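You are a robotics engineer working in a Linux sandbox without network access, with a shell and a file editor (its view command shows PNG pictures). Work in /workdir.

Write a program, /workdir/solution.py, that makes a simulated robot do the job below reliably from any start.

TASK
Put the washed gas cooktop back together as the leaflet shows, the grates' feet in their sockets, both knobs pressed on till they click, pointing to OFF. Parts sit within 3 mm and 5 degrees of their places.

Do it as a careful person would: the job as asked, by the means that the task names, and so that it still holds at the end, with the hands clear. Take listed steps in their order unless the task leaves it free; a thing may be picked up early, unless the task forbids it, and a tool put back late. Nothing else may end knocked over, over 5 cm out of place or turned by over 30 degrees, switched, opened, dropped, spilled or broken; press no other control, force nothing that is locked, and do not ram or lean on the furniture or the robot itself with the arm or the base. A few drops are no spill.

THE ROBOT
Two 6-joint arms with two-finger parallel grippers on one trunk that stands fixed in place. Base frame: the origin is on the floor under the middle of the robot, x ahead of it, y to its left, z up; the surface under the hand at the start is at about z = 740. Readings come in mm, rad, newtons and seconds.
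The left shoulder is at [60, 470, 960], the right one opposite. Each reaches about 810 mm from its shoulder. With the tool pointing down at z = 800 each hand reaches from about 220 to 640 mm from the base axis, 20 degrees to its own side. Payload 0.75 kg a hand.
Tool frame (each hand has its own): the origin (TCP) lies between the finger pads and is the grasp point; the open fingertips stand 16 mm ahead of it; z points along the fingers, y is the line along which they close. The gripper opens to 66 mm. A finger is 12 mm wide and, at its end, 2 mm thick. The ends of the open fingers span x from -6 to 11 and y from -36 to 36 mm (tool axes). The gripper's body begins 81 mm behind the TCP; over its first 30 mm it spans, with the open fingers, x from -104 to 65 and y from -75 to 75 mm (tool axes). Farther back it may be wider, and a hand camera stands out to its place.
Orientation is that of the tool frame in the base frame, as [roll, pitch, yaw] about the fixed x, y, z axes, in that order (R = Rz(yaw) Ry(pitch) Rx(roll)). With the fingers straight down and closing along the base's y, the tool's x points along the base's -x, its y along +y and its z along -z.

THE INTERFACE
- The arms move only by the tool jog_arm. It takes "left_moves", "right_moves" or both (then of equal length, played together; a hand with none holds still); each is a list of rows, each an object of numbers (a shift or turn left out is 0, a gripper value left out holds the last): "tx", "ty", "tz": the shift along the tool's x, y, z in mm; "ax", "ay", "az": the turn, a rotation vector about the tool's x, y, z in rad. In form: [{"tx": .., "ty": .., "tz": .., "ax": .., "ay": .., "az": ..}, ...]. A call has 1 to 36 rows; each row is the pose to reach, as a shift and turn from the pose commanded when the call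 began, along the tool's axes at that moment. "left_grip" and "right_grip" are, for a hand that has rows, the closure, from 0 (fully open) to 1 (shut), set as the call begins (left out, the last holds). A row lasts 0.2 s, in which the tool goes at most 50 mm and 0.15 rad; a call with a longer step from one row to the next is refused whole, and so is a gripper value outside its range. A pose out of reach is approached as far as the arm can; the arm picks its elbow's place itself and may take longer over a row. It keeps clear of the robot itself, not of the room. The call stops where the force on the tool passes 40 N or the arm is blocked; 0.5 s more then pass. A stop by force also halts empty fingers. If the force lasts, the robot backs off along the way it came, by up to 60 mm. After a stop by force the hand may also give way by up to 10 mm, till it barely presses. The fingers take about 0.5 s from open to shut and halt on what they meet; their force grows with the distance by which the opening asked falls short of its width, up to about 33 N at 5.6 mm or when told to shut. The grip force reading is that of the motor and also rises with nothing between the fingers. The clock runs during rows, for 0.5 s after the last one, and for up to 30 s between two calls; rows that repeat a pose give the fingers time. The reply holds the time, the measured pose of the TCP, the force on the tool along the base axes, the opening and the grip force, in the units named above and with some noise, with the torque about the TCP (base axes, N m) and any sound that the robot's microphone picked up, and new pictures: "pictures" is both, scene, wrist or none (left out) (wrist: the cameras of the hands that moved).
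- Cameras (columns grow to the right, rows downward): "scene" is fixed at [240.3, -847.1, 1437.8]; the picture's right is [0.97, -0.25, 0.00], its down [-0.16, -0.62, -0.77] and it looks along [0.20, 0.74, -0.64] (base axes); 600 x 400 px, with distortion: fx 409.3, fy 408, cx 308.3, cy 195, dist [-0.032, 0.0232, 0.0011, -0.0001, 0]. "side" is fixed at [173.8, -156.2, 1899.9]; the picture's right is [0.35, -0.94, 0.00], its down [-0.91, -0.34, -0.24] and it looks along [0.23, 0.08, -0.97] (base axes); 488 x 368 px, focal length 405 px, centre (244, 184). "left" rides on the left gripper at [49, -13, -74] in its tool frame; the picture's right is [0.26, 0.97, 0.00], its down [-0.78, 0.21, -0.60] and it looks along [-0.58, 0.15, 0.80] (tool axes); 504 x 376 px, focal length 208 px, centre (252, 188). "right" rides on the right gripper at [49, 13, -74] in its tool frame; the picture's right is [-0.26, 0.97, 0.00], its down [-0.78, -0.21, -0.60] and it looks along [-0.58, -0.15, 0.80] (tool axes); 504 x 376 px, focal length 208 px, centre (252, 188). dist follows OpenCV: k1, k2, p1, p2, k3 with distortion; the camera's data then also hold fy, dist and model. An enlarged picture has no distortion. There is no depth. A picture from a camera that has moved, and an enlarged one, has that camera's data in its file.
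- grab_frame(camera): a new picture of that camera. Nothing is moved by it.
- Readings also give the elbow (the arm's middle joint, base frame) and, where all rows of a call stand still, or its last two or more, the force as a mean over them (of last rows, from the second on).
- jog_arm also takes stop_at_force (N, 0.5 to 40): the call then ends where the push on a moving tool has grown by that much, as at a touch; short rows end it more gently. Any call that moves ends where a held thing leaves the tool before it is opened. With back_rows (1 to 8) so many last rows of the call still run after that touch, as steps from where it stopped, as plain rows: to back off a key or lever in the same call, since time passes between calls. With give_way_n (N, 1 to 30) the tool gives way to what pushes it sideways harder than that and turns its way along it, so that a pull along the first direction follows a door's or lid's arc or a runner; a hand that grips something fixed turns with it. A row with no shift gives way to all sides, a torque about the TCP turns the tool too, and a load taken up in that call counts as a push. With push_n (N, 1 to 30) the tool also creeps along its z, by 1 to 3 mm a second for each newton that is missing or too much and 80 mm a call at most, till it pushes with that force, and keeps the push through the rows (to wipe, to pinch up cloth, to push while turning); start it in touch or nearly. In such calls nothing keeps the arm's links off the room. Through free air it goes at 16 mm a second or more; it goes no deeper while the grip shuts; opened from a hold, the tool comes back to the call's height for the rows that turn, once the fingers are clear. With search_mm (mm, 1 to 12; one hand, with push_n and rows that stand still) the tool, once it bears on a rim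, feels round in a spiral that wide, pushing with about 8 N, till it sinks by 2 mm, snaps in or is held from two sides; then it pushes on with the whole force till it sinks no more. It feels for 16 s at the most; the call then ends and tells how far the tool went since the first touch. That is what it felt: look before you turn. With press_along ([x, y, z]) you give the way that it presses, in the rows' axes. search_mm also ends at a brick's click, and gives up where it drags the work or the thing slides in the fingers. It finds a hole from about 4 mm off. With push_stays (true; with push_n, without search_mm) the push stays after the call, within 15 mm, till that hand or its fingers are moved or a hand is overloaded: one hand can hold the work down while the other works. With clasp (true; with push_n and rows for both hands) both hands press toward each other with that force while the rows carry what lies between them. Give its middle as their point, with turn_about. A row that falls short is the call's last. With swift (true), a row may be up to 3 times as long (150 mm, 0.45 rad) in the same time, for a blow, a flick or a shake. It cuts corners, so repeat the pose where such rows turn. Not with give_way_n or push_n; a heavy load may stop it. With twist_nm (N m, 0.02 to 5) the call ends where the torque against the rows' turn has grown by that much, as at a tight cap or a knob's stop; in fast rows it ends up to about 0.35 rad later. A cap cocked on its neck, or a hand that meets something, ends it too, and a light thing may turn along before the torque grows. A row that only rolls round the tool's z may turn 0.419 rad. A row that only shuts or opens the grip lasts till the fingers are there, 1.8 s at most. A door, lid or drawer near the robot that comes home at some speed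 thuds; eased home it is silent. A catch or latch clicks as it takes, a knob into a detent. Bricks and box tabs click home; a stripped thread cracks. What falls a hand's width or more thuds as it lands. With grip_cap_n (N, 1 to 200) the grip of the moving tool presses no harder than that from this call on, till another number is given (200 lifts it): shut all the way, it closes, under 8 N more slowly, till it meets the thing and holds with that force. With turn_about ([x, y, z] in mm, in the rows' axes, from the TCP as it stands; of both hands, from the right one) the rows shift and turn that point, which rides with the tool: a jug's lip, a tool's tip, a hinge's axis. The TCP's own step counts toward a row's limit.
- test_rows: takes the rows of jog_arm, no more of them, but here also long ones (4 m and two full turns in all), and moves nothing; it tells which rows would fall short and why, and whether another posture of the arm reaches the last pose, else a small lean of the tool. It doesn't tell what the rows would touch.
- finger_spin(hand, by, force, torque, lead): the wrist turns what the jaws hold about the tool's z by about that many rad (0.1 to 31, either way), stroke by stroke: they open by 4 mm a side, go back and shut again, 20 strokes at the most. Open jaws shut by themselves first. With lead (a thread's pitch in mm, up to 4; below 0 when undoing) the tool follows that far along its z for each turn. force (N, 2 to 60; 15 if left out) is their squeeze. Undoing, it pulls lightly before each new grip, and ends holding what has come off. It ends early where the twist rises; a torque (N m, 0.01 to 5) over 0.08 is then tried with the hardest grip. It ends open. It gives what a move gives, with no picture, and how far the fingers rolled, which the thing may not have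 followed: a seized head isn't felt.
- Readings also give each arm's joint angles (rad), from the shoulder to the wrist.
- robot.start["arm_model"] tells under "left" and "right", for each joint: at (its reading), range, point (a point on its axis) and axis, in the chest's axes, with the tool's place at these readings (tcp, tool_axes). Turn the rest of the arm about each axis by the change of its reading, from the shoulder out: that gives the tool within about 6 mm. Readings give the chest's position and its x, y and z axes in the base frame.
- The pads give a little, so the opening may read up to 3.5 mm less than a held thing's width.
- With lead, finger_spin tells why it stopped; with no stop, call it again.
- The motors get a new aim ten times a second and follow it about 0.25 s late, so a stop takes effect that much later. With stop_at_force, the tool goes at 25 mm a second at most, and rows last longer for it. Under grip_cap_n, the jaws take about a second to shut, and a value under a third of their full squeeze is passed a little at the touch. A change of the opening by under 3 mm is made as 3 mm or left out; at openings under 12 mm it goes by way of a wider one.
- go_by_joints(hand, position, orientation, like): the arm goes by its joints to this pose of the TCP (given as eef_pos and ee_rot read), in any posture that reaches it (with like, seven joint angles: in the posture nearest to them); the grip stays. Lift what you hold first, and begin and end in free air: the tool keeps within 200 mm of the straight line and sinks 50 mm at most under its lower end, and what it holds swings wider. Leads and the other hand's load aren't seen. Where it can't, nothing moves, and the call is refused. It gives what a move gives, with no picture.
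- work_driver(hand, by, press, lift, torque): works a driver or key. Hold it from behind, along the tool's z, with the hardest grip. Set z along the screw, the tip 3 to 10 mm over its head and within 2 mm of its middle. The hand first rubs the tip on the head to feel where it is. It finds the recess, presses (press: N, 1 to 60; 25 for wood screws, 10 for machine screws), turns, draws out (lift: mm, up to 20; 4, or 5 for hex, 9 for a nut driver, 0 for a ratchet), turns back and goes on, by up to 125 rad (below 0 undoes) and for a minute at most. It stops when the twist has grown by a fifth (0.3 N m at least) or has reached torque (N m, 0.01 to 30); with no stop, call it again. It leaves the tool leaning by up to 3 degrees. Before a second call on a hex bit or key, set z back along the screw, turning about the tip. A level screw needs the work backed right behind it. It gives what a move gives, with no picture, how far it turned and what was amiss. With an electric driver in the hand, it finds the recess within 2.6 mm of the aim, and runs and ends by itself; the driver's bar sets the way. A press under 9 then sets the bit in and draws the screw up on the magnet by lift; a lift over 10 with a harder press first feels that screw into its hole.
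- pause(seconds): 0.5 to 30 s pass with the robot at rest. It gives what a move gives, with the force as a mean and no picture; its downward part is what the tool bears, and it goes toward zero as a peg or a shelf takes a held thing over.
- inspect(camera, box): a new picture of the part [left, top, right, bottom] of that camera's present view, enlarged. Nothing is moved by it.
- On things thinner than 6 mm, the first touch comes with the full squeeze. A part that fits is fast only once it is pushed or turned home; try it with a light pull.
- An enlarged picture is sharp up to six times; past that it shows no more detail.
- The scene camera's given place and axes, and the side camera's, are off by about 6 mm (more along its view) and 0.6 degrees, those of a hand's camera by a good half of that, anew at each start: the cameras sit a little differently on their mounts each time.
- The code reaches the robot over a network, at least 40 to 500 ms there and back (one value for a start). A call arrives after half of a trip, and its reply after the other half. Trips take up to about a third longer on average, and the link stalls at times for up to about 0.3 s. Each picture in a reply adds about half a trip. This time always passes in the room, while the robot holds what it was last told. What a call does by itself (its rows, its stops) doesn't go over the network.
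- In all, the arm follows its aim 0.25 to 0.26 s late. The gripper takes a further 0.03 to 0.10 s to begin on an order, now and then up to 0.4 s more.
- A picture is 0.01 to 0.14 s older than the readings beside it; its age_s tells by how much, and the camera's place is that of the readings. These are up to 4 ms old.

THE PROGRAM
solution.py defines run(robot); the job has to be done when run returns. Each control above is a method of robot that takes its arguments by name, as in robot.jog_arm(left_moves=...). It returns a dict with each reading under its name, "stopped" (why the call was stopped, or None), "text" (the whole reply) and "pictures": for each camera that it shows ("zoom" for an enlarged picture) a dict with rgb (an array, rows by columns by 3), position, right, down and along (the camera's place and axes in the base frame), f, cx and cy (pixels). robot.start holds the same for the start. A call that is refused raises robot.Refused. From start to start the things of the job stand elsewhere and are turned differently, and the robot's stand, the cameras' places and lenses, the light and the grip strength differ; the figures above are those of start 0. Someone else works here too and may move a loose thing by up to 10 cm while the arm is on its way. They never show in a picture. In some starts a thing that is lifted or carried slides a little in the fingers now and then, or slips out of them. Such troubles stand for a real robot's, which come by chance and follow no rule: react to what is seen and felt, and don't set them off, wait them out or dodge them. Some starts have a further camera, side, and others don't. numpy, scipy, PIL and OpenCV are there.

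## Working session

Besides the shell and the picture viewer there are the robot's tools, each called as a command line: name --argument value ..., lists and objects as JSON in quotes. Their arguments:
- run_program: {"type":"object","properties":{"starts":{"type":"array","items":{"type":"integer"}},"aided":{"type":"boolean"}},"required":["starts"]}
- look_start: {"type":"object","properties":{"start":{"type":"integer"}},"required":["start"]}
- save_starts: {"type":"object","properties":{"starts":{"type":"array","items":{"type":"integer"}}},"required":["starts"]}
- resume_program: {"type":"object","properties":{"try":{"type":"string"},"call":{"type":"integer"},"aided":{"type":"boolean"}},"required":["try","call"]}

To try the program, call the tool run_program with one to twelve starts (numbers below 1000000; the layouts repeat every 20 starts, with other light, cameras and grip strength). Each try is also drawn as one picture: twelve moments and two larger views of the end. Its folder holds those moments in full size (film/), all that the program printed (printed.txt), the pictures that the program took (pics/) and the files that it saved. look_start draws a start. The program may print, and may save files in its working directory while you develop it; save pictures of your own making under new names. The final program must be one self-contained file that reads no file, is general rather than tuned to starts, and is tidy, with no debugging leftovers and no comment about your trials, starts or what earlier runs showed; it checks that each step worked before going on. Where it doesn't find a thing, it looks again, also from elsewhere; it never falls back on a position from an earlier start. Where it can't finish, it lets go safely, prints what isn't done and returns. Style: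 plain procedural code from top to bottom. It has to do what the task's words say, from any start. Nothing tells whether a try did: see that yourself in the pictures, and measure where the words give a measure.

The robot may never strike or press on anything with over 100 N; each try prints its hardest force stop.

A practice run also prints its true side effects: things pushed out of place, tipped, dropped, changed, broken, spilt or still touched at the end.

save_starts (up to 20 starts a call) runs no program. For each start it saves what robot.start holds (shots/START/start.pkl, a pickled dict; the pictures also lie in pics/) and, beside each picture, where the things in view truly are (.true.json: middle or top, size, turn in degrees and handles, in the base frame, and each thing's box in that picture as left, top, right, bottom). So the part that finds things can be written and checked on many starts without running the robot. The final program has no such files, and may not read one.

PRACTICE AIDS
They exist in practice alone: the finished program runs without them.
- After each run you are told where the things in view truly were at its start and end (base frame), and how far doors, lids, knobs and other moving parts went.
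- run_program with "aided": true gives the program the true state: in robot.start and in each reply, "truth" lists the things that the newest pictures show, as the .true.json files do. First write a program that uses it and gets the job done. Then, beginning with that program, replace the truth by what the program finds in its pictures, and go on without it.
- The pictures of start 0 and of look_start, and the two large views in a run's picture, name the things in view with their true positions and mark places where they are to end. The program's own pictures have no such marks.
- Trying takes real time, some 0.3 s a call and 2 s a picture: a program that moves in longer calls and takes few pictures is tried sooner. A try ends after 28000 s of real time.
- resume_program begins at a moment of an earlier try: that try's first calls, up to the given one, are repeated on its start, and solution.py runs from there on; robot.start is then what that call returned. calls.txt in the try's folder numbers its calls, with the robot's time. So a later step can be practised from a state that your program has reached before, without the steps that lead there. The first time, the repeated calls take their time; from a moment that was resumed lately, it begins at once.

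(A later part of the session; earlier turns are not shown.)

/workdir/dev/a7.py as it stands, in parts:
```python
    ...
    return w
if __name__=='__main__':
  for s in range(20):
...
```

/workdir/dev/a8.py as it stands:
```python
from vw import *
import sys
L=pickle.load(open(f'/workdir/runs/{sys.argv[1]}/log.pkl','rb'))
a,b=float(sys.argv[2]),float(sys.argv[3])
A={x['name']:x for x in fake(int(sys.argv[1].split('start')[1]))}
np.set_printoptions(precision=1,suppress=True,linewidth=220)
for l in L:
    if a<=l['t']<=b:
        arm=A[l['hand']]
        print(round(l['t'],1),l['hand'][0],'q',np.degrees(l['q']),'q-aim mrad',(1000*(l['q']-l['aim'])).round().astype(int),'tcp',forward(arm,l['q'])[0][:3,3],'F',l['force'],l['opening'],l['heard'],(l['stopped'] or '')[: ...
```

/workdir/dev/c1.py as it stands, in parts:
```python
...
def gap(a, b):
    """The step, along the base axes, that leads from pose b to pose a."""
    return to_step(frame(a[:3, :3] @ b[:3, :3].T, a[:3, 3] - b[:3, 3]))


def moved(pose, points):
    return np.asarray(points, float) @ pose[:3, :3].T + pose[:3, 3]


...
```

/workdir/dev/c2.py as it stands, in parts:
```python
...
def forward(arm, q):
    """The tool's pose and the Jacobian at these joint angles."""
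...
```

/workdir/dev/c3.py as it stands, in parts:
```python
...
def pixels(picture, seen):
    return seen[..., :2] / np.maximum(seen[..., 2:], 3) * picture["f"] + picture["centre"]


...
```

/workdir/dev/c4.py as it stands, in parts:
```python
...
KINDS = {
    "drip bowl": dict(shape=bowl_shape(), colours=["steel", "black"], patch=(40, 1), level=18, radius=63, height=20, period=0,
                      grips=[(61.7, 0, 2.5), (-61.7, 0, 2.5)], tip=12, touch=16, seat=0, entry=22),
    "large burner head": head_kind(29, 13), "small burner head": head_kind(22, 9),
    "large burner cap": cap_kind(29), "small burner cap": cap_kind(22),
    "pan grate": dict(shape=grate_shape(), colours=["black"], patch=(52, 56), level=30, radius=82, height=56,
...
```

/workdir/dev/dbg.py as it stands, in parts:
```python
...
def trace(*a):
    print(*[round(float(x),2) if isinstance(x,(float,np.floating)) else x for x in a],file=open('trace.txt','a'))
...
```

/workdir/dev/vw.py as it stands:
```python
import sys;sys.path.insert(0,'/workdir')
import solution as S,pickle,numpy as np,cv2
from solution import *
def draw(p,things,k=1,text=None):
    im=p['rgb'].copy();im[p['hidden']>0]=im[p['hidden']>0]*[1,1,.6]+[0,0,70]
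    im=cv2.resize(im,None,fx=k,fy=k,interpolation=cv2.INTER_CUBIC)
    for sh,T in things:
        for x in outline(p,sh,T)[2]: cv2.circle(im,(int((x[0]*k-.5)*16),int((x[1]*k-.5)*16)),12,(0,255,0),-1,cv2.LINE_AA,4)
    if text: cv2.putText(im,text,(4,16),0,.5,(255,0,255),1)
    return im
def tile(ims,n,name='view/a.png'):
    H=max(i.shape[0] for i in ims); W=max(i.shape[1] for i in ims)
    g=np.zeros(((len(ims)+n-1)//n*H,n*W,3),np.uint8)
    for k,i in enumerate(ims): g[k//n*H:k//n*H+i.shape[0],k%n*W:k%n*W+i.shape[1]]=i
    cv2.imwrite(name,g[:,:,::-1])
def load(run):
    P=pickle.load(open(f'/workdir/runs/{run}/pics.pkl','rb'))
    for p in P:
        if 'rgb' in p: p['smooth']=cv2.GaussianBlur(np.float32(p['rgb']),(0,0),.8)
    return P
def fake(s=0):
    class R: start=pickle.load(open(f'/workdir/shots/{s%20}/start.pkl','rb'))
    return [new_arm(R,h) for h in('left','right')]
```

run_program --starts '[0,9,19,10,5,2]' --aided true

```text
start 0: the program ran to its end; ended at 1623 s after 710 calls; force stops 4, the hardest at 52 N; side effects: none; picture: runs/018_start0/film.png
truly, at the start (base frame, mm): gas cooktop middle [512.0, -2.0, 782.0], turned -89.0 degrees; drip bowl middle [353.0, 293.0, 750.0], turned 105.0 degrees; large burner head middle [318.0, -143.0, 753.0], turned 168.0 degrees; large burner cap middle [293.0, 59.0, 747.0], turned 57.0 degrees; pan grate middle [652.0, 339.0, 768.0], turned 66.0 degrees; drip bowl middle [374.0, -361.0, 750.0], turned -105.0 degrees; small burner head middle [328.0, 161.0, 753.0], turned -77.0 degrees; small burner cap middle [249.0, -58.0, 747.0], turned 134.0 degrees; pan grate middle [615.0, -345.0, 768.0], turned 165.0 degrees; burner knob middle [520.0, 501.0, 753.0], turned 80.0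 degrees; burner knob middle [420.0, -483.0, 753.0], turned 20.0 degrees
truly, at the end (base frame, mm): gas cooktop middle [505.0, 3.0, 782.0], turned -90.0 degrees; drip bowl middle [524.0, 103.0, 812.0], turned 168.0 degrees; large burner head middle [523.0, 103.0, 825.0], turned -152.0 degrees; large burner cap middle [524.0, 102.0, 839.0], turned 40.0 degrees; pan grate middle [524.0, 103.0, 830.0], turned 0.0 degrees; drip bowl middle [525.0, -96.0, 812.0], turned 177.0 degrees; small burner head middle [524.0, -97.0, 825.0], turned -45.0 degrees; small burner cap middle [525.0, -97.0, 839.0], turned 58.0 degrees; pan grate middle [525.0, -97.0, 830.0], turned -180.0 degrees; burner knob middle [396.0, 103.0, 817.0], turned -90.0 degrees; burner knob middle [420.0, -483.0, 753.0], turned 20.0 degrees
not done: [('burner knob', 'left'), ('burner knob', 'right')]

start 9: the program ran to its end; ended at 1333 s after 556 calls; force stops 0; side effects: none; picture: runs/018_start9/film.png
truly, at the start (base frame, mm): gas cooktop middle [569.0, 17.0, 782.0], turned -88.0 degrees; drip bowl middle [391.0, 311.0, 750.0], turned -94.0 degrees; large burner head middle [370.0, -160.0, 753.0], turned 27.0 degrees; large burner cap middle [344.0, 88.0, 747.0], turned -93.0 degrees; pan grate middle [630.0, 419.0, 768.0], turned 123.0 degrees; drip bowl middle [382.0, -306.0, 750.0], turned -103.0 degrees; small burner head middle [436.0, 429.0, 753.0], turned 22.0 degrees; small burner cap middle [374.0, -42.0, 747.0], turned 16.0 degrees; pan grate middle [595.0, -319.0, 768.0], turned -66.0 degrees; burner knob middle [364.0, 490.0, 753.0], turned 88.0 degrees; burner knob middle [354.0, -470.0, 753.0], turned -25.0 degrees
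truly, at the end (base frame, mm): gas cooktop middle [569.0, 17.0, 782.0], turned -88.0 degrees; drip bowl middle [582.0, 117.0, 812.0], turned -1.0 degrees; large burner head middle [583.0, 118.0, 825.0], turned 93.0 degrees; large burner cap middle [584.0, 118.0, 839.0], turned -106.0 degrees; pan grate middle [583.0, 119.0, 830.0], turned 92.0 degrees; drip bowl middle [593.0, -82.0, 812.0], turned -1.0 degrees; small burner head middle [591.0, -82.0, 825.0], turned -99.0 degrees; small burner cap middle [591.0, -82.0, 839.0], turned 33.0 degrees; pan grate middle [591.0, -80.0, 830.0], turned -88.0 degrees; burner knob middle [456.0, 113.0, 817.0], turned -88.0 degrees; burner knob middle [464.0, -87.0, 817.0], turned -87.0 degrees
Trying again: the drip bowl is not where it was.
Trying again: the small burner head is not where it was.
not done: []

start 19: the program ran to its end; ended at 1366 s after 592 calls; force stops 1, the hardest at 40 N; side effects: none; picture: runs/018_start19/film.png
truly, at the start (base frame, mm): gas cooktop middle [601.0, 12.0, 782.0], turned -91.0 degrees; drip bowl middle [509.0, 372.0, 750.0], turned -89.0 degrees; large burner head middle [376.0, -122.0, 753.0], turned 91.0 degrees; large burner cap middle [411.0, 101.0, 747.0], turned -3.0 degrees; pan grate middle [758.0, 355.0, 768.0], turned -17.0 degrees; drip bowl middle [474.0, -297.0, 750.0], turned -97.0 degrees; small burner head middle [384.0, 188.0, 753.0], turned -28.0 degrees; small burner cap middle [371.0, 23.0, 747.0], turned -44.0 degrees; pan grate middle [686.0, -332.0, 768.0], turned -55.0 degrees; burner knob middle [401.0, 331.0, 753.0], turned 17.0 degrees; burner knob middle [393.0, -443.0, 753.0], turned 25.0 degrees
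truly, at the end (base frame, mm): gas cooktop middle [601.0, 12.0, 782.0], turned -91.0 degrees; drip bowl middle [621.0, 110.0, 812.0], turned -37.0 degrees; large burner head middle [622.0, 111.0, 825.0], turned 108.0 degrees; large burner cap middle [623.0, 110.0, 839.0], turned -38.0 degrees; pan grate middle [622.0, 111.0, 830.0], turned -1.0 degrees; drip bowl middle [618.0, -88.0, 812.0], turned -164.0 degrees; small burner head middle [618.0, -89.0, 825.0], turned -26.0 degrees; small burner cap middle [617.0, -89.0, 839.0], turned -43.0 degrees; pan grate middle [618.0, -88.0, 830.0], turned -91.0 degrees; burner knob middle [494.0, 114.0, 817.0], turned -91.0 degrees; burner knob middle [490.0, -86.0, 817.0], turned -91.0 degrees
Trying again: the left arm does not lift the pan grate.
not done: []

start 10: the program ran to its end; ended at 1128 s after 457 calls; force stops 1, the hardest at 45 N; side effects: none; picture: runs/018_start10/film.png
truly, at the start (base frame, mm): gas cooktop middle [547.0, -47.0, 782.0], turned -87.0 degrees; drip bowl middle [367.0, 253.0, 750.0], turned -91.0 degrees; large burner head middle [402.0, -391.0, 753.0], turned -151.0 degrees; large burner cap middle [342.0, -263.0, 747.0], turned 120.0 degrees; pan grate middle [749.0, 288.0, 768.0], turned -92.0 degrees; drip bowl middle [397.0, -596.0, 750.0], turned -23.0 degrees; small burner head middle [305.0, 99.0, 753.0], turned -56.0 degrees; small burner cap middle [334.0, -56.0, 747.0], turned -179.0 degrees; pan grate middle [656.0, -467.0, 768.0], turned 35.0 degrees; burner knob middle [326.0, 409.0, 753.0], turned 138.0 degrees; burner knob middle [606.0, -299.0, 753.0], turned -126.0 degrees
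truly, at the end (base frame, mm): gas cooktop middle [547.0, -46.0, 782.0], turned -87.0 degrees; drip bowl middle [562.0, 54.0, 812.0], turned -23.0 degrees; large burner head middle [561.0, 54.0, 825.0], turned -70.0 degrees; large burner cap middle [560.0, 54.0, 839.0], turned 136.0 degrees; pan grate middle [749.0, 288.0, 768.0], turned -92.0 degrees; drip bowl middle [571.0, -145.0, 812.0], turned -49.0 degrees; small burner head middle [532.0, -149.0, 827.0], turned -10.0 degrees; small burner cap middle [560.0, -114.0, 817.0], turned -171.0 degrees; pan grate middle [656.0, -467.0, 768.0], turned 35.0 degrees; burner knob middle [326.0, 409.0, 753.0], turned 138.0 degrees; burner knob middle [606.0, -299.0, 753.0], turned -126.0 degrees
Trying again: the drip bowl is not where it was.
Trying again: the small burner cap is not where it was.
Trying again: the right arm was stopped on its way.
The small burner cap is not to be seen.
not done: [('small burner cap', 'right'), ('pan grate', 'left'), ('pan grate', 'right'), ('burner knob', 'left'), ('burner knob', 'right')]

start 5: the program ran to its end; ended at 2298 s after 905 calls; force stops 8, the hardest at 50 N; side effects: none; picture: runs/018_start5/film.png
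truly, at the start (base frame, mm): gas cooktop middle [586.0, -101.0, 782.0], turned -90.0 degrees; drip bowl middle [413.0, 269.0, 750.0], turned 21.0 degrees; large burner head middle [369.0, -278.0, 753.0], turned 139.0 degrees; large burner cap middle [334.0, -43.0, 747.0], turned 78.0 degrees; pan grate middle [631.0, 352.0, 768.0], turned 9.0 degrees; drip bowl middle [388.0, -452.0, 750.0], turned -82.0 degrees; small burner head middle [321.0, 38.0, 753.0], turned 9.0 degrees; small burner cap middle [339.0, -181.0, 747.0], turned -87.0 degrees; pan grate middle [679.0, -488.0, 768.0], turned -158.0 degrees; burner knob middle [558.0, 179.0, 753.0], turned -44.0 degrees; burner knob middle [510.0, -650.0, 753.0], turned -119.0 degrees
truly, at the end (base frame, mm): gas cooktop middle [583.0, -103.0, 782.0], turned -89.0 degrees; drip bowl middle [600.0, -3.0, 812.0], turned 88.0 degrees; large burner head middle [599.0, -3.0, 825.0], turned -121.0 degrees; large burner cap middle [600.0, -4.0, 839.0], turned 35.0 degrees; pan grate middle [600.0, -3.0, 830.0], turned 1.0 degrees; drip bowl middle [604.0, -204.0, 812.0], turned -153.0 degrees; small burner head middle [604.0, -203.0, 825.0], turned -31.0 degrees; small burner cap middle [604.0, -203.0, 839.0], turned -139.0 degrees; pan grate middle [604.0, -202.0, 830.0], turned -179.0 degrees; burner knob middle [472.0, -6.0, 817.0], turned -92.0 degrees; burner knob middle [477.0, -206.0, 817.0], turned -88.0 degrees
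Trying again: the right arm was stopped on its way.
not done: [('burner knob', 'right')]

start 2: the program ran to its end; ended at 1866 s after 812 calls; force stops 2, the hardest at 47 N; side effects: none; picture: runs/018_start2/film.png
truly, at the start (base frame, mm): gas cooktop middle [541.0, -60.0, 782.0], turned -93.0 degrees; drip bowl middle [375.0, 264.0, 750.0], turned -73.0 degrees; large burner head middle [327.0, -175.0, 753.0], turned -83.0 degrees; large burner cap middle [293.0, 33.0, 747.0], turned -103.0 degrees; pan grate middle [595.0, 303.0, 768.0], turned -69.0 degrees; drip bowl middle [334.0, -366.0, 750.0], turned -105.0 degrees; small burner head middle [317.0, 136.0, 753.0], turned -17.0 degrees; small burner cap middle [333.0, -94.0, 747.0], turned 111.0 degrees; pan grate middle [579.0, -451.0, 768.0], turned 67.0 degrees; burner knob middle [379.0, 490.0, 753.0], turned 91.0 degrees; burner knob middle [406.0, -527.0, 753.0], turned -43.0 degrees
truly, at the end (base frame, mm): gas cooktop middle [540.0, -60.0, 782.0], turned -93.0 degrees; drip bowl middle [564.0, 38.0, 812.0], turned 6.0 degrees; large burner head middle [564.0, 39.0, 825.0], turned -84.0 degrees; large burner cap middle [564.0, 39.0, 839.0], turned -127.0 degrees; pan grate middle [564.0, 39.0, 830.0], turned -93.0 degrees; drip bowl middle [554.0, -161.0, 812.0], turned -8.0 degrees; small burner head middle [552.0, -161.0, 825.0], turned -66.0 degrees; small burner cap middle [552.0, -161.0, 839.0], turned 110.0 degrees; pan grate middle [552.0, -162.0, 830.0], turned 87.0 degrees; burner knob middle [437.0, 47.0, 817.0], turned -93.0 degrees; burner knob middle [406.0, -527.0, 753.0], turned -43.0 degrees
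Trying again: the drip bowl has slipped out of the fingers.
Trying again: the large burner head does not go into its seat.
Trying again: the small burner head has slipped out of the fingers.
not done: [('burner knob', 'left'), ('burner knob', 'right')]
```

```bash
cd /workdir && for s in 0 2; do echo "== $s"; awk '/^burner knob/{f=1} f' runs/018_start$s/trace.txt | grep -v -e "held" -e " top" -e look -e rgb | cut -c1-150 | head -48; done
```

```text
== 0
burner knob left left 4.62 2.0 (0, 3.141592653589793, 14) seat t 867.2
  grip [ 0.2 -0.2  0.4] 14.0
  at [-2.1  4.1 85.4] [0.7 0.4 0.6] [-6.3  6.5 -1.6]
  at [ 1.8 -0.5 54.3] [-0.1 -0.2  0.2] [ 2.6 -1.7  3.1]
  at [ 0.6 -0.7 25.2] [0.2 0.3 0.1] [ 2.6 -2.8  1.8]
  at [-0.2 -0.5 -0.3] [ 0.3  0.2 -0.1] [-1.2  1.2  4.2]
  press 8 [-3.7  3.8  5.4] [-0.7  1.2  0.3] [ 0.1  0.2 -0.2]
  press 12 [ 7.9 -8.5  9.4] [-1.   1.4  0.2] [ 0.1  0.3 -0.1]
  press 16 [-4.5  4.3 23.3] [-0.1  0.3 -0.4] [-0.2 -0.2 -0.1]
  press 20 [ 4.1 -3.9 15.6] [-0.6  0.6 -0.2] [-0.3 -0.1 -0.1]
   ! 972 ['heard: snap'] None
  press 24 [-3.1  3.2 24.5] [-0.6  0.8 -1.1] [-0.3 -0.2 -0.1]
  placed 0.97 [-0.9 -0.2 -3. ] [-0.2  0.1 -0.5]
burner knob left left 0.23 6.0 (0, 0, 14) seat t 977.4
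  grip [-0.5 -0.8  0.1] 14.0
   ! 1013 ['heard: pop'] None
  at [-1.6 -0.2 88.8] [0.2 0.1 0. ] [-3.8  4.7 -1.6]
  at [ 0.5 -1.7 51.4] [-0.2 -0.1 -0.2] [ 1.4 -0.7  2.7]
  at [ 1.  -0.7 25.5] [ 0.1  0.1 -0. ] [ 2.1 -2.5  2.1]
  at [ 0.3 -0.6 -0.7] [ 0.2  0.1 -0. ] [ 0.1 -0.1  1.2]
  press 8 [ 5.  -5.6 12.2] [-0.3  0.5 -0.1] [-0.3 -0.1 -0.1]
  press 12 [-9.8 11.9 13.9] [ 0.4  0.3 -0.4] [-0.4 -0.2 -0.1]
  press 16 [  9.6 -14.1   5.4] [-0.7  1.8  0.1] [ 0.   0.1 -0. ]
  press 20 [-4.6 16.2 27. ] [-0.  -0.1 -0.4] [-0.4 -0.   0.2]
  press 24 [ -2.3 -30.   14.2] [ 0.3  1.9 -0.4] [ 0.6 -0.9 -0.1]
   ! 1069 ['heard: snap'] stopped in row 30 (left hand): the force on the tool passed its limit at 40 N (the readings are from after the stop); the co
  press 28 [-0.3 -0.8 -1.9] [-0.1  1.4 -1.7] [-2.3  2.2  1.8]
  placed 1.0 [ 0.4  0.1 -3.3] [-0.  -0.4  0.2]
burner knob left left 0.23 6.0 (0, 0, 14) seat t 1074.7
  grip [-0.1 -0.4  0.3] 14.0
   ! 1105 ['heard: pop'] None
  at [ 1.7 -1.2 88.6] [-0.1 -0.1  0.2] [ 2.5 -2.1  2.1]
  at [ 1.3 -2.3 53.7] [-0.5 -0.2 -0.1] [ 0.9 -2.   2.4]
  at [ 0.3 -0.5 27.6] [ 0.1  0.1 -0.2] [ 1.3 -1.9  1.2]
  at [ 0.9 -0.6 -0.7] [ 0.1  0.1 -0.1] [ 0.1 -0.7  5. ]
  press 8 [0.  1.5 8.2] [-0.5  0.3  0.4] [-0.1  0.   0.6]
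  press 12 [ 3.6 -7.1 12.5] [-0.4  1.   0.3] [-0.1 -0.2  0.4]
  press 16 [-4.9 16.3 15.1] [-0.3  0.1  0.1] [-0.6 -0.   0.5]
  press 20 [  2.3 -30.    7.1] [-0.7  2.1  0.1] [ 0.2 -0.4  0.5]
   ! 1161 ['heard: snap'] stopped in row 26 (left hand): the force on the tool passed its limit at 42 N (the readings are from after the stop); the co
  press 24 [-0.6 -1.4  1.4] [-0.5  1.3 -0.9] [-1.7  1.5  1.4]
  placed 1.0 [ 0.6  0.2 -3.7] [-0.1 -0.5  0.5]
burner knob left left 0.23 6.0 (0, 0, 14) seat t 1166.0
  grip [ 0.7 -0.1 -0.2] 14.0
   ! 1203 ['heard: pop'] None
  at [ 0.3 -2.  86.9] [0.1 0.1 0.1] [ 3.1 -3.3  0.8]
  at [-0.1 -2.9 52.9] [-0.5 -0.2 -0.1] [ 1.7 -2.   1.9]
  at [ 1.6  0.1 24.9] [ 0.2  0.1 -0. ] [ 1.2 -1.1  1.9]
== 2
burner knob left left 6.64 2.0 (0, 3.141592653589793, 14) seat t 1096.2
  grip [-0.2  0.8 -1.1] 14.3
  at [ 0.4  3.9 86.5] [-0.5 -0.1  0.1] [-9.   9.4 -1.9]
  at [ 1.5  1.7 50.8] [-0.5 -0.   0.3] [ 1.6 -1.5  2.1]
  at [-0.6  1.  24.7] [0.5 0.3 0. ] [-0.7  0.3  1.3]
  at [-0.4 -0.4 -0.2] [-0.1 -0.1 -0. ] [ 5.8 -6.6  8.6]
  press 8 [-7.7  7.4 16.4] [ 1.2 -1.4  0.1] [-0.3 -0.2  0. ]
  press 12 [ 5.1 -1.2  1.6] [-0.1 -0.9  1.5] [-0.2  0.2  0.2]
  press 16 [-14.2   4.9  11.1] [ 0.7 -0.4  0.1] [ 0.3 -0.5 -0.4]
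   ! 1193 ['heard: snap'] stopped in row 21 (left hand): the force on the tool passed its limit at 40 N (the readings are from after the stop); the co
  press 20 [-4.   3.7 -5.3] [-0.2 -0.6 -0.4] [-0.6  0.8  0.2]
  placed 1.0 [-1.3  0.1 -3.3] [-0.2  0.1  0.4]
burner knob left left 0.31 10.0 (0, 0, 14) seat t 1199.0
  grip [-0.7 -0.4 -0.8] 14.1
   ! 1236 ['heard: pop'] None
  at [-1.4  0.6 86.1] [ 0.5  0.2 -0.1] [-4.   5.1  0.1]
  at [-1.2  0.  52.3] [ 0.1 -0.  -0.2] [ 1.  -1.7  2.5]
  at [ 0.4  1.3 24.7] [-0.   0.2  0.2] [-0.7  0.2  1.7]
  at [0.1 0.5 0.8] [-0.  -0.2  0.1] [ 0.5 -1.6  1.7]
  press 8 [-1.4  5.6  5.3] [ 0.3 -1.3 -0.9] [-0.3  0.3  0.1]
  press 12 [  7.6 -18.2  10. ] [ 0.5 -0.6 -1. ] [-0.2  0.4  0.4]
   ! 1300 ['heard: snap'] None
  press 16 [-6.4 32.2 22.8] [ 1.6 -2.  -2.6] [-1.2  0.7  0.4]
  placed 0.99 [ 1.3  0.3 -5.1] [-0.1 -0.2 -0.1]
burner knob left left 0.31 10.0 (0, 0, 14) seat t 1306.5
  grip [-1.   0.2 -1.3] 14.1
   ! 1346 ['heard: pop'] None
  at [-0.5 -0.6 85.4] [0.3 0.1 0.2] [ 2.2 -2.6  2.4]
  at [-1.3 -0.1 52.1] [ 0.1  0.  -0. ] [0.2 0.8 1.8]
  at [-0.   0.8 27.6] [0.2 0.3 0.2] [ 0.8 -1.5  1.7]
  at [ 0.2  0.3 -0.4] [ 0.1  0.  -0. ] [ 1.6 -3.4  4.6]
  press 8 [-2.1  8.4  4.6] [ 0.7 -2.   0.4] [-0.4  0.   0.2]
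  press 12 [  7.3 -22.7  12.4] [ 0.5 -0.2  0.3] [-0.1  0.1  0.3]
   ! 1399 ['heard: snap'] stopped in row 22 (left hand): the force on the tool passed its limit at 47 N (the readings are from after the stop); the co
  press 16 [-4.7  5.6 -1.2] [ 0.9 -1.4 -1.1] [-1.2  0.8  0.4]
  placed 1.0 [ 0.8  0.1 -3.5] [-0.1 -0.2 -0.5]
burner knob left left 0.31 10.0 (0, 0, 14) seat t 1404.6
  grip [-0.8  0.5 -0.9] 14.3
   ! 1439 ['heard: pop'] None
  at [ 0.1 -0.9 89.2] [ 0.1 -0.2  0.1] [ 1.8 -2.5  1.5]
  at [-0.7 -0.8 52.4] [-0.  -0.1 -0.1] [ 1.  -2.5  2.7]
  at [-0.1  1.  26.5] [0.2 0.3 0.2] [ 1.5 -0.9  1.4]
  at [ 0.2  0.1 -0.4] [ 0.2 -0.   0.1] [ 1.7 -3.1  6.3]
  press 8 [-2.8  6.3  4.2] [ 0.6 -1.8  0.4] [-0.3 -0.   0.1]
  press 12 [  7.3 -13.   11.5] [ 0.2 -0.5  0.3] [-0.2  0.1  0.2]
   ! 1514 ['heard: snap'] None
  press 16 [-4.7 16.8 22.8] [ 1.5 -1.5 -1.1] [-1.   0.2  0.2]
  placed 1.0 [ 0.8  0.1 -3.7] [-0.  -0.5 -0.2]
```

```bash
cd /workdir && cat > dev/a9.py <<'E'
from vw import *
import glob
rows=[]
for f in sorted(glob.glob('/workdir/runs/01[7-9]*/log.pkl')):
    s=int(f.split('start')[1].split('/')[0]); A={x['name']:x for x in fake(s)}
    for l in pickle.load(open(f,'rb')):
        if l['stopped'] or l['held']!='burner knob': continue
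        T,J=forward(A[l['hand']],l['q'])
        if abs(T[2,3]-828)>8 or l['force'][2]<5: continue
        tau=J.T@np.r_[np.array(l['force']),np.array(l['torque'])*1000]/1000
        tf=J[:3].T@l['force']/1000
        rows.append(np.r_[s,l['q']-l['aim'],tau,tf,l['force'],l['torque']])
R=np.array(rows); print(R.shape)
im=np.full((800,1200,3),255,np.uint8)
for j in range(6):
    x0,y0=j%3*400,j//3*400
    e,t,t2=R[:,1+j]*1000,R[:,7+j],R[:,13+j]
    ex=np.percentile(e,[0,100]); tx=np.percentile(np.r_[t,t2],[0,100])
    print(j,np.polyfit(e/1000,t,1),np.polyfit(e/1000,t2,1),np.corrcoef(e,t)[0,1].round(2),np.corrcoef(e,t2)[0,1].round(2))
    for a,b,c in zip(e,t,t2):
      for v,col in((b,(255,0,0)),(c,(0,0,255))):
        cv2.circle(im,(int(x0+(a-ex[0])/(ex[1]-ex[0])*380+10),int(y0+390-(v-tx[0])/(tx[1]-tx[0])*360)),2,col,-1)
    cv2.putText(im,'j%d e%s tau %.2f..%.2f'%(j,ex.round(),*tx),(x0+5,y0+15),0,.5,(0,0,0),1)
    cv2.rectangle(im,(x0,y0),(x0+399,y0+399),(0,0,0))
cv2.imwrite('view/a.png',im[:,:,::-1])
E
python3 dev/a9.py
```

```text
(134, 25)
0 [149.4  -0.1] [152.2  -0.1] 0.98 0.98
1 [218.9  -5.2] [211.7  -5.3] 0.83 0.79
2 [305.4  -2.7] [280.7  -2.9] 0.78 0.76
3 [62.  0.] [52.3  0. ] 0.99 0.99
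4 [120.9  -0.4] [106.7  -0.5] 0.96 0.93
5 [17.8 -0. ] [0. 0.] 0.84 nan
numpy/lib/_function_base_impl.py:3065: RuntimeWarning: invalid value encountered in divide
  c /= stddev[:, None]
numpy/lib/_function_base_impl.py:3066: RuntimeWarning: invalid value encountered in divide
  c /= stddev[None, :]
```

View /workdir/view/a.png

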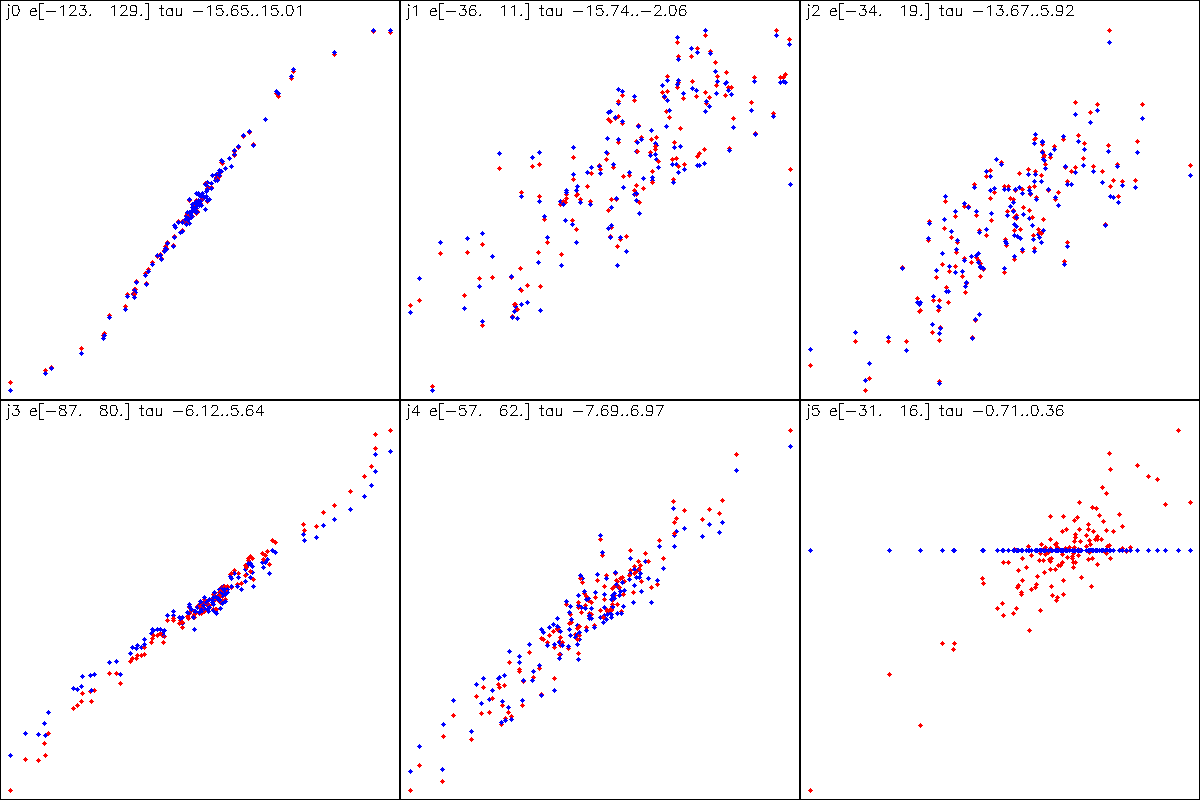

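```bash
cd /workdir && cat > dev/tr.sh <<'E'
# tr.sh RUN before after : context of troubles
grep -v -e rgb -e " top " runs/$1/trace.txt | grep -B${2:-6} -A${3:-3} -e TROUBLE | cut -c1-170
E
sh dev/tr.sh 018_start10 8 4; echo =====; sh dev/tr.sh 018_start9 4 3
```

```text
    seen pan grate 740.0 1.0 1.0 [ 654.9 -469.4  738.6] 34.3
    seen pan grate 740.0 1.0 1.0 [ 656.  -469.8  737.3] 34.2
    seen burner knob 740.0 0.88 0.68 [ 601.2 -301.6  744.9] -42.6
    seen burner knob 740.0 1.0 1.0 [ 606.  -301.8  743.1] -36.35
    seen burner knob 802.0 0.66 1.0 [ 568.5 -151.6  808.1] -30.76
drip bowl left left 2.04 18.0 (61.7, 0, 2.5) seat t 141.5
    look 0.98 [ 2.6 -5.2 -1.3] [-0.1  0.1 -0. ]
    look 0.1 [ 0.2  4.7 12.4] [-2.1  0.8  0. ]
TROUBLE the drip bowl is not where it was 155.8
    seen drip bowl 740.0 0.81 0.75 [451.8 281.6 734.7] 7.95
drip bowl left left 1.59 18.0 (61.7, 0, 2.5) seat t 166.9
    look 0.97 [-1.9 -0.8  2.4] [-0.4  0.6  0. ]
    look 0.98 [-0.2  0.1  0.8] [ 0.4 -0.6  0. ]
--
  at [-403.5   59.9   -4. ] [-3.9 16.6 -5. ] [ 1.1 -0.4 -6.4]
    held 0.74 0.98 42.2
  at [-403.3   60.4    0.5] [-4.  17.3 -5. ] [ 1.1 -0.4 -6.4]
    held 0.42 0.75 [-0.3  0.3  1. ] [-0.4 -2.5  0.1] 42.2
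  at [-0.4 -0.3 -6.9] [ 0.6 -1.7 -0.1] [-4.  -2.   3.4]
  placed 0.27 [ 3.1 -0.6  6.8] [-1.  -1.5  0. ]
small burner cap right right 0.39 18.0 (0, 0, 44) seat t 951.5
    look 0.23 [ 2.5 -7.3  8.5] [-3.8 -3.9  0.1]
TROUBLE the small burner cap is not where it was 955.7
    seen small burner cap 740.0 0.71 1.0 [755.4 -45.  736.4] 1.25
    seen small burner cap 740.0 0.67 1.0 [896.8 -90.7 745. ] 0.11
    seen small burner cap 740.0 0.71 1.0 [756.1 -51.9 737.9] 2.64
    seen small burner cap 740.0 0.69 1.0 [749.1  31.9 739.2] 6.5
    seen small burner cap 740.0 0.67 0.92 [894.7 -91.2 745.8] -1.29
    seen small burner cap 740.0 0.65 1.0 [754.2 -50.5 738.1] 3.23
    seen small burner cap 740.0 0.64 1.0 [897.9 -91.3 744.6] -0.5
    seen small burner cap 740.0 0.77 1.0 [330.  406.6 740.7] 3.25
   ! 993 [] stopped in row 2 (right hand): the force on the tool passed its limit at 45 N (the readings are from after the stop); the commanded pose is now the measured o
TROUBLE the right arm was stopped on its way 993.3
    seen small burner cap 740.0 0.73 1.0 [324.3 415.1 743.7] 0.13
    seen small burner cap 740.0 0.69 0.37 [320.7 413.4 740.1] -2.22
    seen small burner cap 740.0 0.86 1.0 [ 825.9 -144.4  740. ] 0.76
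=====
  at [ 1.4  0.3 -0.4] [-0.6 -0.   0.1] [0.5 0.  5.6]
  placed 0.95 [-1.4 -0.8 -0.4] [-0.1  0.2 -0. ]
drip bowl right right 2.42 18.0 (61.7, 0, 2.5) seat t 226.9
    look 0.49 [ 5.1 -6.7 -5.8] [-1.8 -1.   0. ]
TROUBLE the drip bowl is not where it was 241.6
    seen drip bowl 740.0 0.75 0.93 [ 383.2 -303.   738. ] -10.59
    seen drip bowl 740.0 0.78 0.94 [ 382.1 -303.6  739.5] 6.51
    seen drip bowl 740.0 0.81 0.91 [ 383.4 -302.8  739.5] 9.09
--
  placed 1.0 [ 0.3  0.3 -1.3] [-0.  -0.3  0. ]
small burner head right left 10.71 2.0 (0, 0, 44) aside t 432.9
    look 0.98 [ 0.8 -0.3 -0.4] [-0.1 -0.5  0. ]
    look 0.01 [-18.7 -15.4  -3.5] [-5.6  7.6 -0.4]
TROUBLE the small burner head is not where it was 444.8
    seen small burner head 740.0 1.0 1.0 [398.7 386.9 739.3] 1.09
    seen small burner head 740.0 1.0 1.0 [398.5 386.3 738.7] -3.02
small burner head right left 10.84 2.0 (0, 0, 44) aside t 453.9
```

View /workdir/runs/018_start10/film.png

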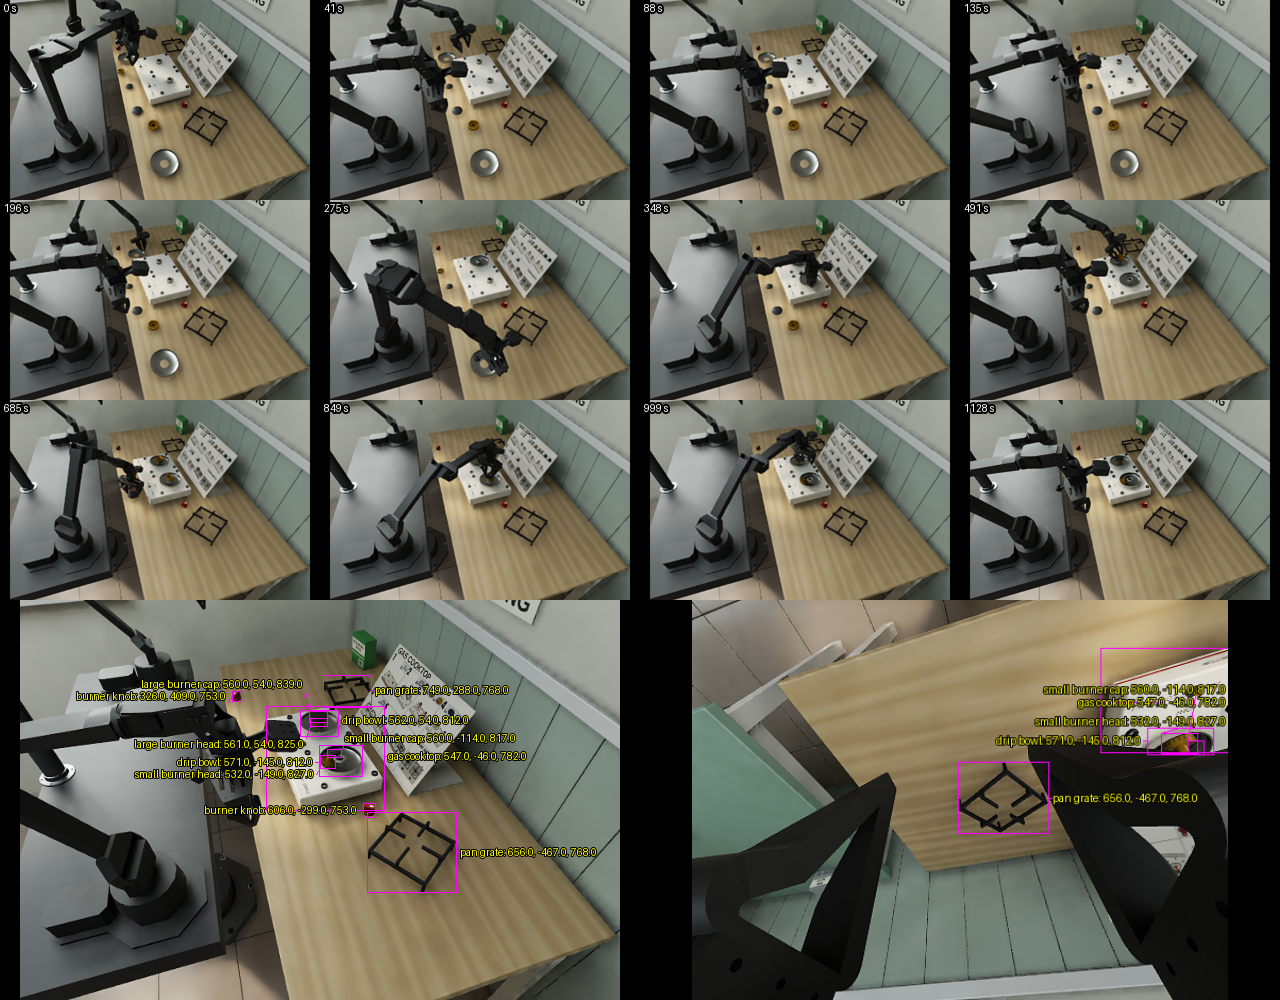

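```bash
cd /workdir && awk '/^small burner cap right/{f=1} f' runs/018_start10/trace.txt | head -32 | cut -c1-200; python3 dev/a8.py 018_start10 815 900 | cut -c1-190
```

```text
small burner cap right right 0.59 14.0 (0, 0, 44) seat t 781.8
    look 1.0 [ 0.8  0.6 -1. ] [-0.  -0.1  0. ]
    look 0.97 [0.4 0.  0.5] [ 0.  -0.3  0. ]
    look 0.96 [ 0.2 -0.2  0.2] [-0.  -0.1 -0. ]
  grip [ 0.5  0.1 -0.7] 42.2
    held 0.57 0.96 [ 0.2 -0.   0.6] [ 0.  -0.5 -0. ] 42.2
    held 0.94 0.94 42.2
    held 0.72 0.74 42.2
    top 0.98 0.98 47 [0.  0.1 0.9] [ 0. -0.  0.]
  at [-4.   1.4 85.3] [ 0.1  0.4 -0. ] [-11.4  -8.3  -3. ]
    held 0.72 0.71 42.2
    top 0.98 0.97 67 [ 0.5 -0.   0.1] [ 0.1 -0.   0. ]
  at [ 0.5  1.4 38.9] [ 0.1 -0.1  0.2] [2.5 1.8 1.5]
    held 0.2 0.67 [-0.6  0.8  3.5] [ -0.8 -31.4   0.4] 42.2
    top 0.96 1.0 50 [0.1 0.1 0.2] [ 0.1 -0.   0.1]
  at [1.9 0.5 8.8] [  0.9 -31.2  -0.3] [3.1 2.2 2. ]
    held 0.07 0.96 [-0.2 -0.9  2.2] [ 0.8 29.7  0.2] 42.2
    top 0.96 0.0 0 [-0.1  0.  -0.1] [0. 0. 0.]
  at [-426.8    6.6  -64.3] [ 1.1 15.3 -3.6] [ 3.5  3.5 -4.1]
    held 0.72 0.96 42.2
    top 0.87 0.77 22 [-0.2 -0.6 -1.9] [-0.3 -0.4 -1.3]
  at [-403.5   59.9   -4. ] [-3.9 16.6 -5. ] [ 1.1 -0.4 -6.4]
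    held 0.74 0.98 42.2
    top 0.88 0.91 22 [-0.  -0.6 -4.3] [ 0.1 -0.4 -0.3]
  at [-403.3   60.4    0.5] [-4.  17.3 -5. ] [ 1.1 -0.4 -6.4]
    held 0.42 0.75 [-0.3  0.3  1. ] [-0.4 -2.5  0.1] 42.2
    top 0.82 0.88 48 [0.  0.3 0.2] [0.  0.  0.1]
  at [-0.4 -0.3 -6.9] [ 0.6 -1.7 -0.1] [-4.  -2.   3.4]
    top 0.8 0.97 87 [ 0.1  0.9 -0.8] [-0.  0. -0.]
  placed 0.27 [ 3.1 -0.6  6.8] [-1.  -1.5  0. ]
small burner cap right right 0.39 18.0 (0, 0, 44) seat t 951.5
    look 0.23 [ 2.5 -7.3  8.5] [-3.8 -3.9  0.1]
815.1 r q [ 60.   49.6  82.4 -14.1  35.3  33.2] q-aim mrad [-1  8  6 -3 -1  4] tcp [335.4 -49.6 764.8] F [ 0.3 -2.1  0.9] 61.1 [] 
818.3 r q [ 60.   50.   82.5 -14.1  34.8  33.3] q-aim mrad [ 0  7  5 -5 -2  7] tcp [335.  -49.5 761.2] F [-1.  -2.1  1.6] 61.1 [] 
821.9 r q [ 60.   50.2  82.7 -14.2  34.8  33.5] q-aim mrad [ 0  7  4 -2  0  6] tcp [334.  -51.1 759.1] F [-1.  -1.2  2. ] 61.1 [] 
824.2 r q [ 60.   50.2  82.6 -14.1  34.9  33.3] q-aim mrad [0 7 2 1 2 4] tcp [333.9 -51.1 758.9] F [-2.1 -4.2  4.6] 42.2 [] 
827.0 r q [ 60.1  43.6  82.3 -12.3  42.6  31. ] q-aim mrad [ 1 47 19 -3 -5  1] tcp [332.4 -54.6 812.5] F [-0.1 -1.  -4.9] 42.2 [] 
832.8 r q [33.7 57.6 31.  -2.8 78.4 -1.1] q-aim mrad [  2 -10  57  -1 -24   3] tcp [ 567.1 -143.5  936.5] F [-11.4  -8.3  -3. ] 42.2 [] 
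834.8 r q [33.6 59.1 37.2 -2.7 70.2 -1.4] q-aim mrad [ 1  6  4  0  3 -2] tcp [ 570.5 -141.1  890.5] F [2.5 1.8 1.5] 42.2 [] 
838.4 r q [33.6 59.6 38.5 -2.8 68.7 -1. ] q-aim mrad [ 2  6 13  1 -6  4] tcp [ 570.1 -141.9  878. ] F [-4.  -2.5  0.6] 42.2 [] 
841.6 r q [33.6 60.1 39.4 -2.8 67.2 -1.4] q-aim mrad [ 2  4 18  0 -9 -1] tcp [ 570.5 -141.9  868. ] F [-3.8 -2.3  0.2] 42.2 [] 
844.7 r q [33.5 60.6 39.3 -2.7 66.9 -1.3] q-aim mrad [ 0  7 11  1 -5  0] tcp [ 571.6 -142.2  863.6] F [3.1 2.2 2. ] 42.2 [] 
848.6 r q [33.7 71.5 17.6 -3.6 89.8 -1. ] q-aim mrad [ -1  -6  47   1 -24  -1] tcp [ 561.1 -151.3  862.4] F [-1.5 -1.3  0.1] 42.2 [] 
851.8 r q [33.8 76.9  7.4 -3.6 95.3 -0.7] q-aim mrad [ -2 -32 103   2 -52   9] tcp [ 564.  -148.1  859.9] F [-1.4 -0.9  0.4] 42.2 [] 
854.9 r q [33.8 76.6  8.3 -3.7 94.2 -0.9] q-aim mrad [  -1  -90  230    1 -112   14] tcp [ 565.1 -146.9  858.4] F [-7.8 -4.6 -2.3] 42.2 [] 
858.1 r q [33.8 74.5 12.7 -3.7 91.7 -1. ] q-aim mrad [  -1 -182  429    1 -212   17] tcp [ 564.2 -147.5  856.7] F [-5.6 -4.  -2.6] 42.2 [] 
861.3 r q [33.8 69.  23.5 -3.7 85.8 -0.6] q-aim mrad [   0 -363  797    0 -410   28] tcp [ 558.4 -151.4  857.4] F [4.2 2.7 1.4] 42.2 [] 
864.8 r q [33.8 62.4 39.4 -3.1 80.2 -0.4] q-aim mrad [   0 -621 1369    9 -688   42] tcp [ 529.5 -168.7  840.7] F [ 7.5  4.8 -2.5] 42.2 [] 
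869.0 r q [33.9 49.4 63.3 -3.2 69.9  0.4] q-aim mrad [    1 -1040  2208    12 -1113    66] tcp [ 481.4 -200.   844.2] F [ 5.4  4.3 -2.1] 42.2 [] 
874.2 r q [33.6 33.3 95.5 -2.4 54.9  0.3] q-aim mrad [   -1 -1602  3334    29 -1688    87] tcp [ 387.8 -260.2  828.4] F [ 6.2  4.  -3.6] 42.2 [] 
880.7 r q [ 33.7  12.2 139.2  -1.   31.9   0.5] q-aim mrad [   -2 -2354  4863    72 -2489   101] tcp [ 224.6 -362.5  796.1] F [ 3.6  2.2 -4.1] 42.2 [] 
881.9 r q [ 33.8  11.6 141.   -1.   31.1   0.6] q-aim mrad [    0 -2878  5992   138 -3079    81] tcp [ 216.2 -367.4  793.9] F [ 4.8  2.4 -4.3] 42.2 [] 
883.2 r q [ 33.9  11.6 141.1  -1.   31.    0.6] q-aim mrad [    0 -2879  5994   138 -3080    82] tcp [ 215.8 -367.6  793.8] F [ 3.5  3.5 -4.1] 42.2 [] 
890.1 r q [ 37.   77.5   2.8  -5.8 103.6   2. ] q-aim mrad [  54 -840 1739   11 -867   80] tcp [ 535.7 -136.4  878.7] F [-3.3 -3.2 -0.3] 42.2 [] 
891.1 r q [ 37.   77.5   2.6  -5.8 103.6   1.9] q-aim mrad [  54   50 -106  -33   81   54] tcp [ 535.8 -136.2  879. ] F [-3.4 -2.7  0.7] 42.2 [] 
899.0 r q [ 39.7  24.  113.3  -4.1  47.8   8.4] q-aim mrad [101   3 -16 -46  54 143] tcp [ 305.4 -279.8  820.4] F [ 4.3  3.3 -2.4] 42.2 [] 
```

```bash
cd /workdir && cat > dev/a11.py <<'E'
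from vw import *
import sys,glob
def crop(p,T,things,size=150,k=2,text=None):
    u,v=pixels(p,moved(inv(p['pose']),T[:3,3]+[0,0,10])); u=int(np.clip(u-size/2,0,504-size)); v=int(np.clip(v-size/2,0,376-size))
    g=dict(p,rgb=np.uint8(255*(p['rgb']/255.)**.6))
    im=draw(g,things,k)[v*k:(v+size)*k,u*k:(u+size)*k].copy()
    if text: cv2.putText(im,text,(4,14),0,.42,(255,0,255),1)
    return im
if __name__=='__main__':
  ims=[]
  for r in sys.argv[1:]:
    for p in load(r):
        if p['tag']=='held':
            g=gap(p['found'],p['old'])
            if (norm(g[:3])>2.5 or norm(g[3:])>.1) and p['name']!='drip bowl':
                print(r,round(p['t']),p['name'],g[:3],np.degrees(g[3:]))
                ims.append(crop(p,p['found'],[(KINDS[p['name']]['shape'],p['found'])],text='%s %d'%(r[-7:],p['t'])))
  tile(ims[:16],4)
E
python3 dev/a11.py 018_start{0,9,19,10,5,2}
```

```text
018_start0 498 small burner head [-1.  -5.4 -1.8] [ 1.8 -0.7 -0. ]
018_start0 928 burner knob [-0.4 -0.  -4.9] [0.5 0.1 0.1]
018_start0 1013 burner knob [ 0.9  0.2 -2.7] [ 0.1 -4.6  0.1]
018_start19 1065 burner knob [ 3.1 -2.2  2.1] [ 0.9 -0.  -0.9]
018_start10 845 small burner cap [ 0.7  1.4 -3.2] [ 17.5 -26.1  -0.3]
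018_start10 883 small burner cap [ 0.4 -0.8 -2.2] [-15.2  25.5   0.3]
018_start5 676 small burner cap [ 0.9  0.3 -2.4] [ 1.  -1.7  0. ]
018_start5 959 pan grate [-0.1 -0.3 -4.1] [-0.2  0.1 -0.2]
018_start2 531 large burner head [-1.  -0.4 -0.9] [-5.   3.6 -0. ]
018_start2 952 small burner cap [-0.3 -0.4 -0.6] [ 2.4 -5.3  0. ]
```

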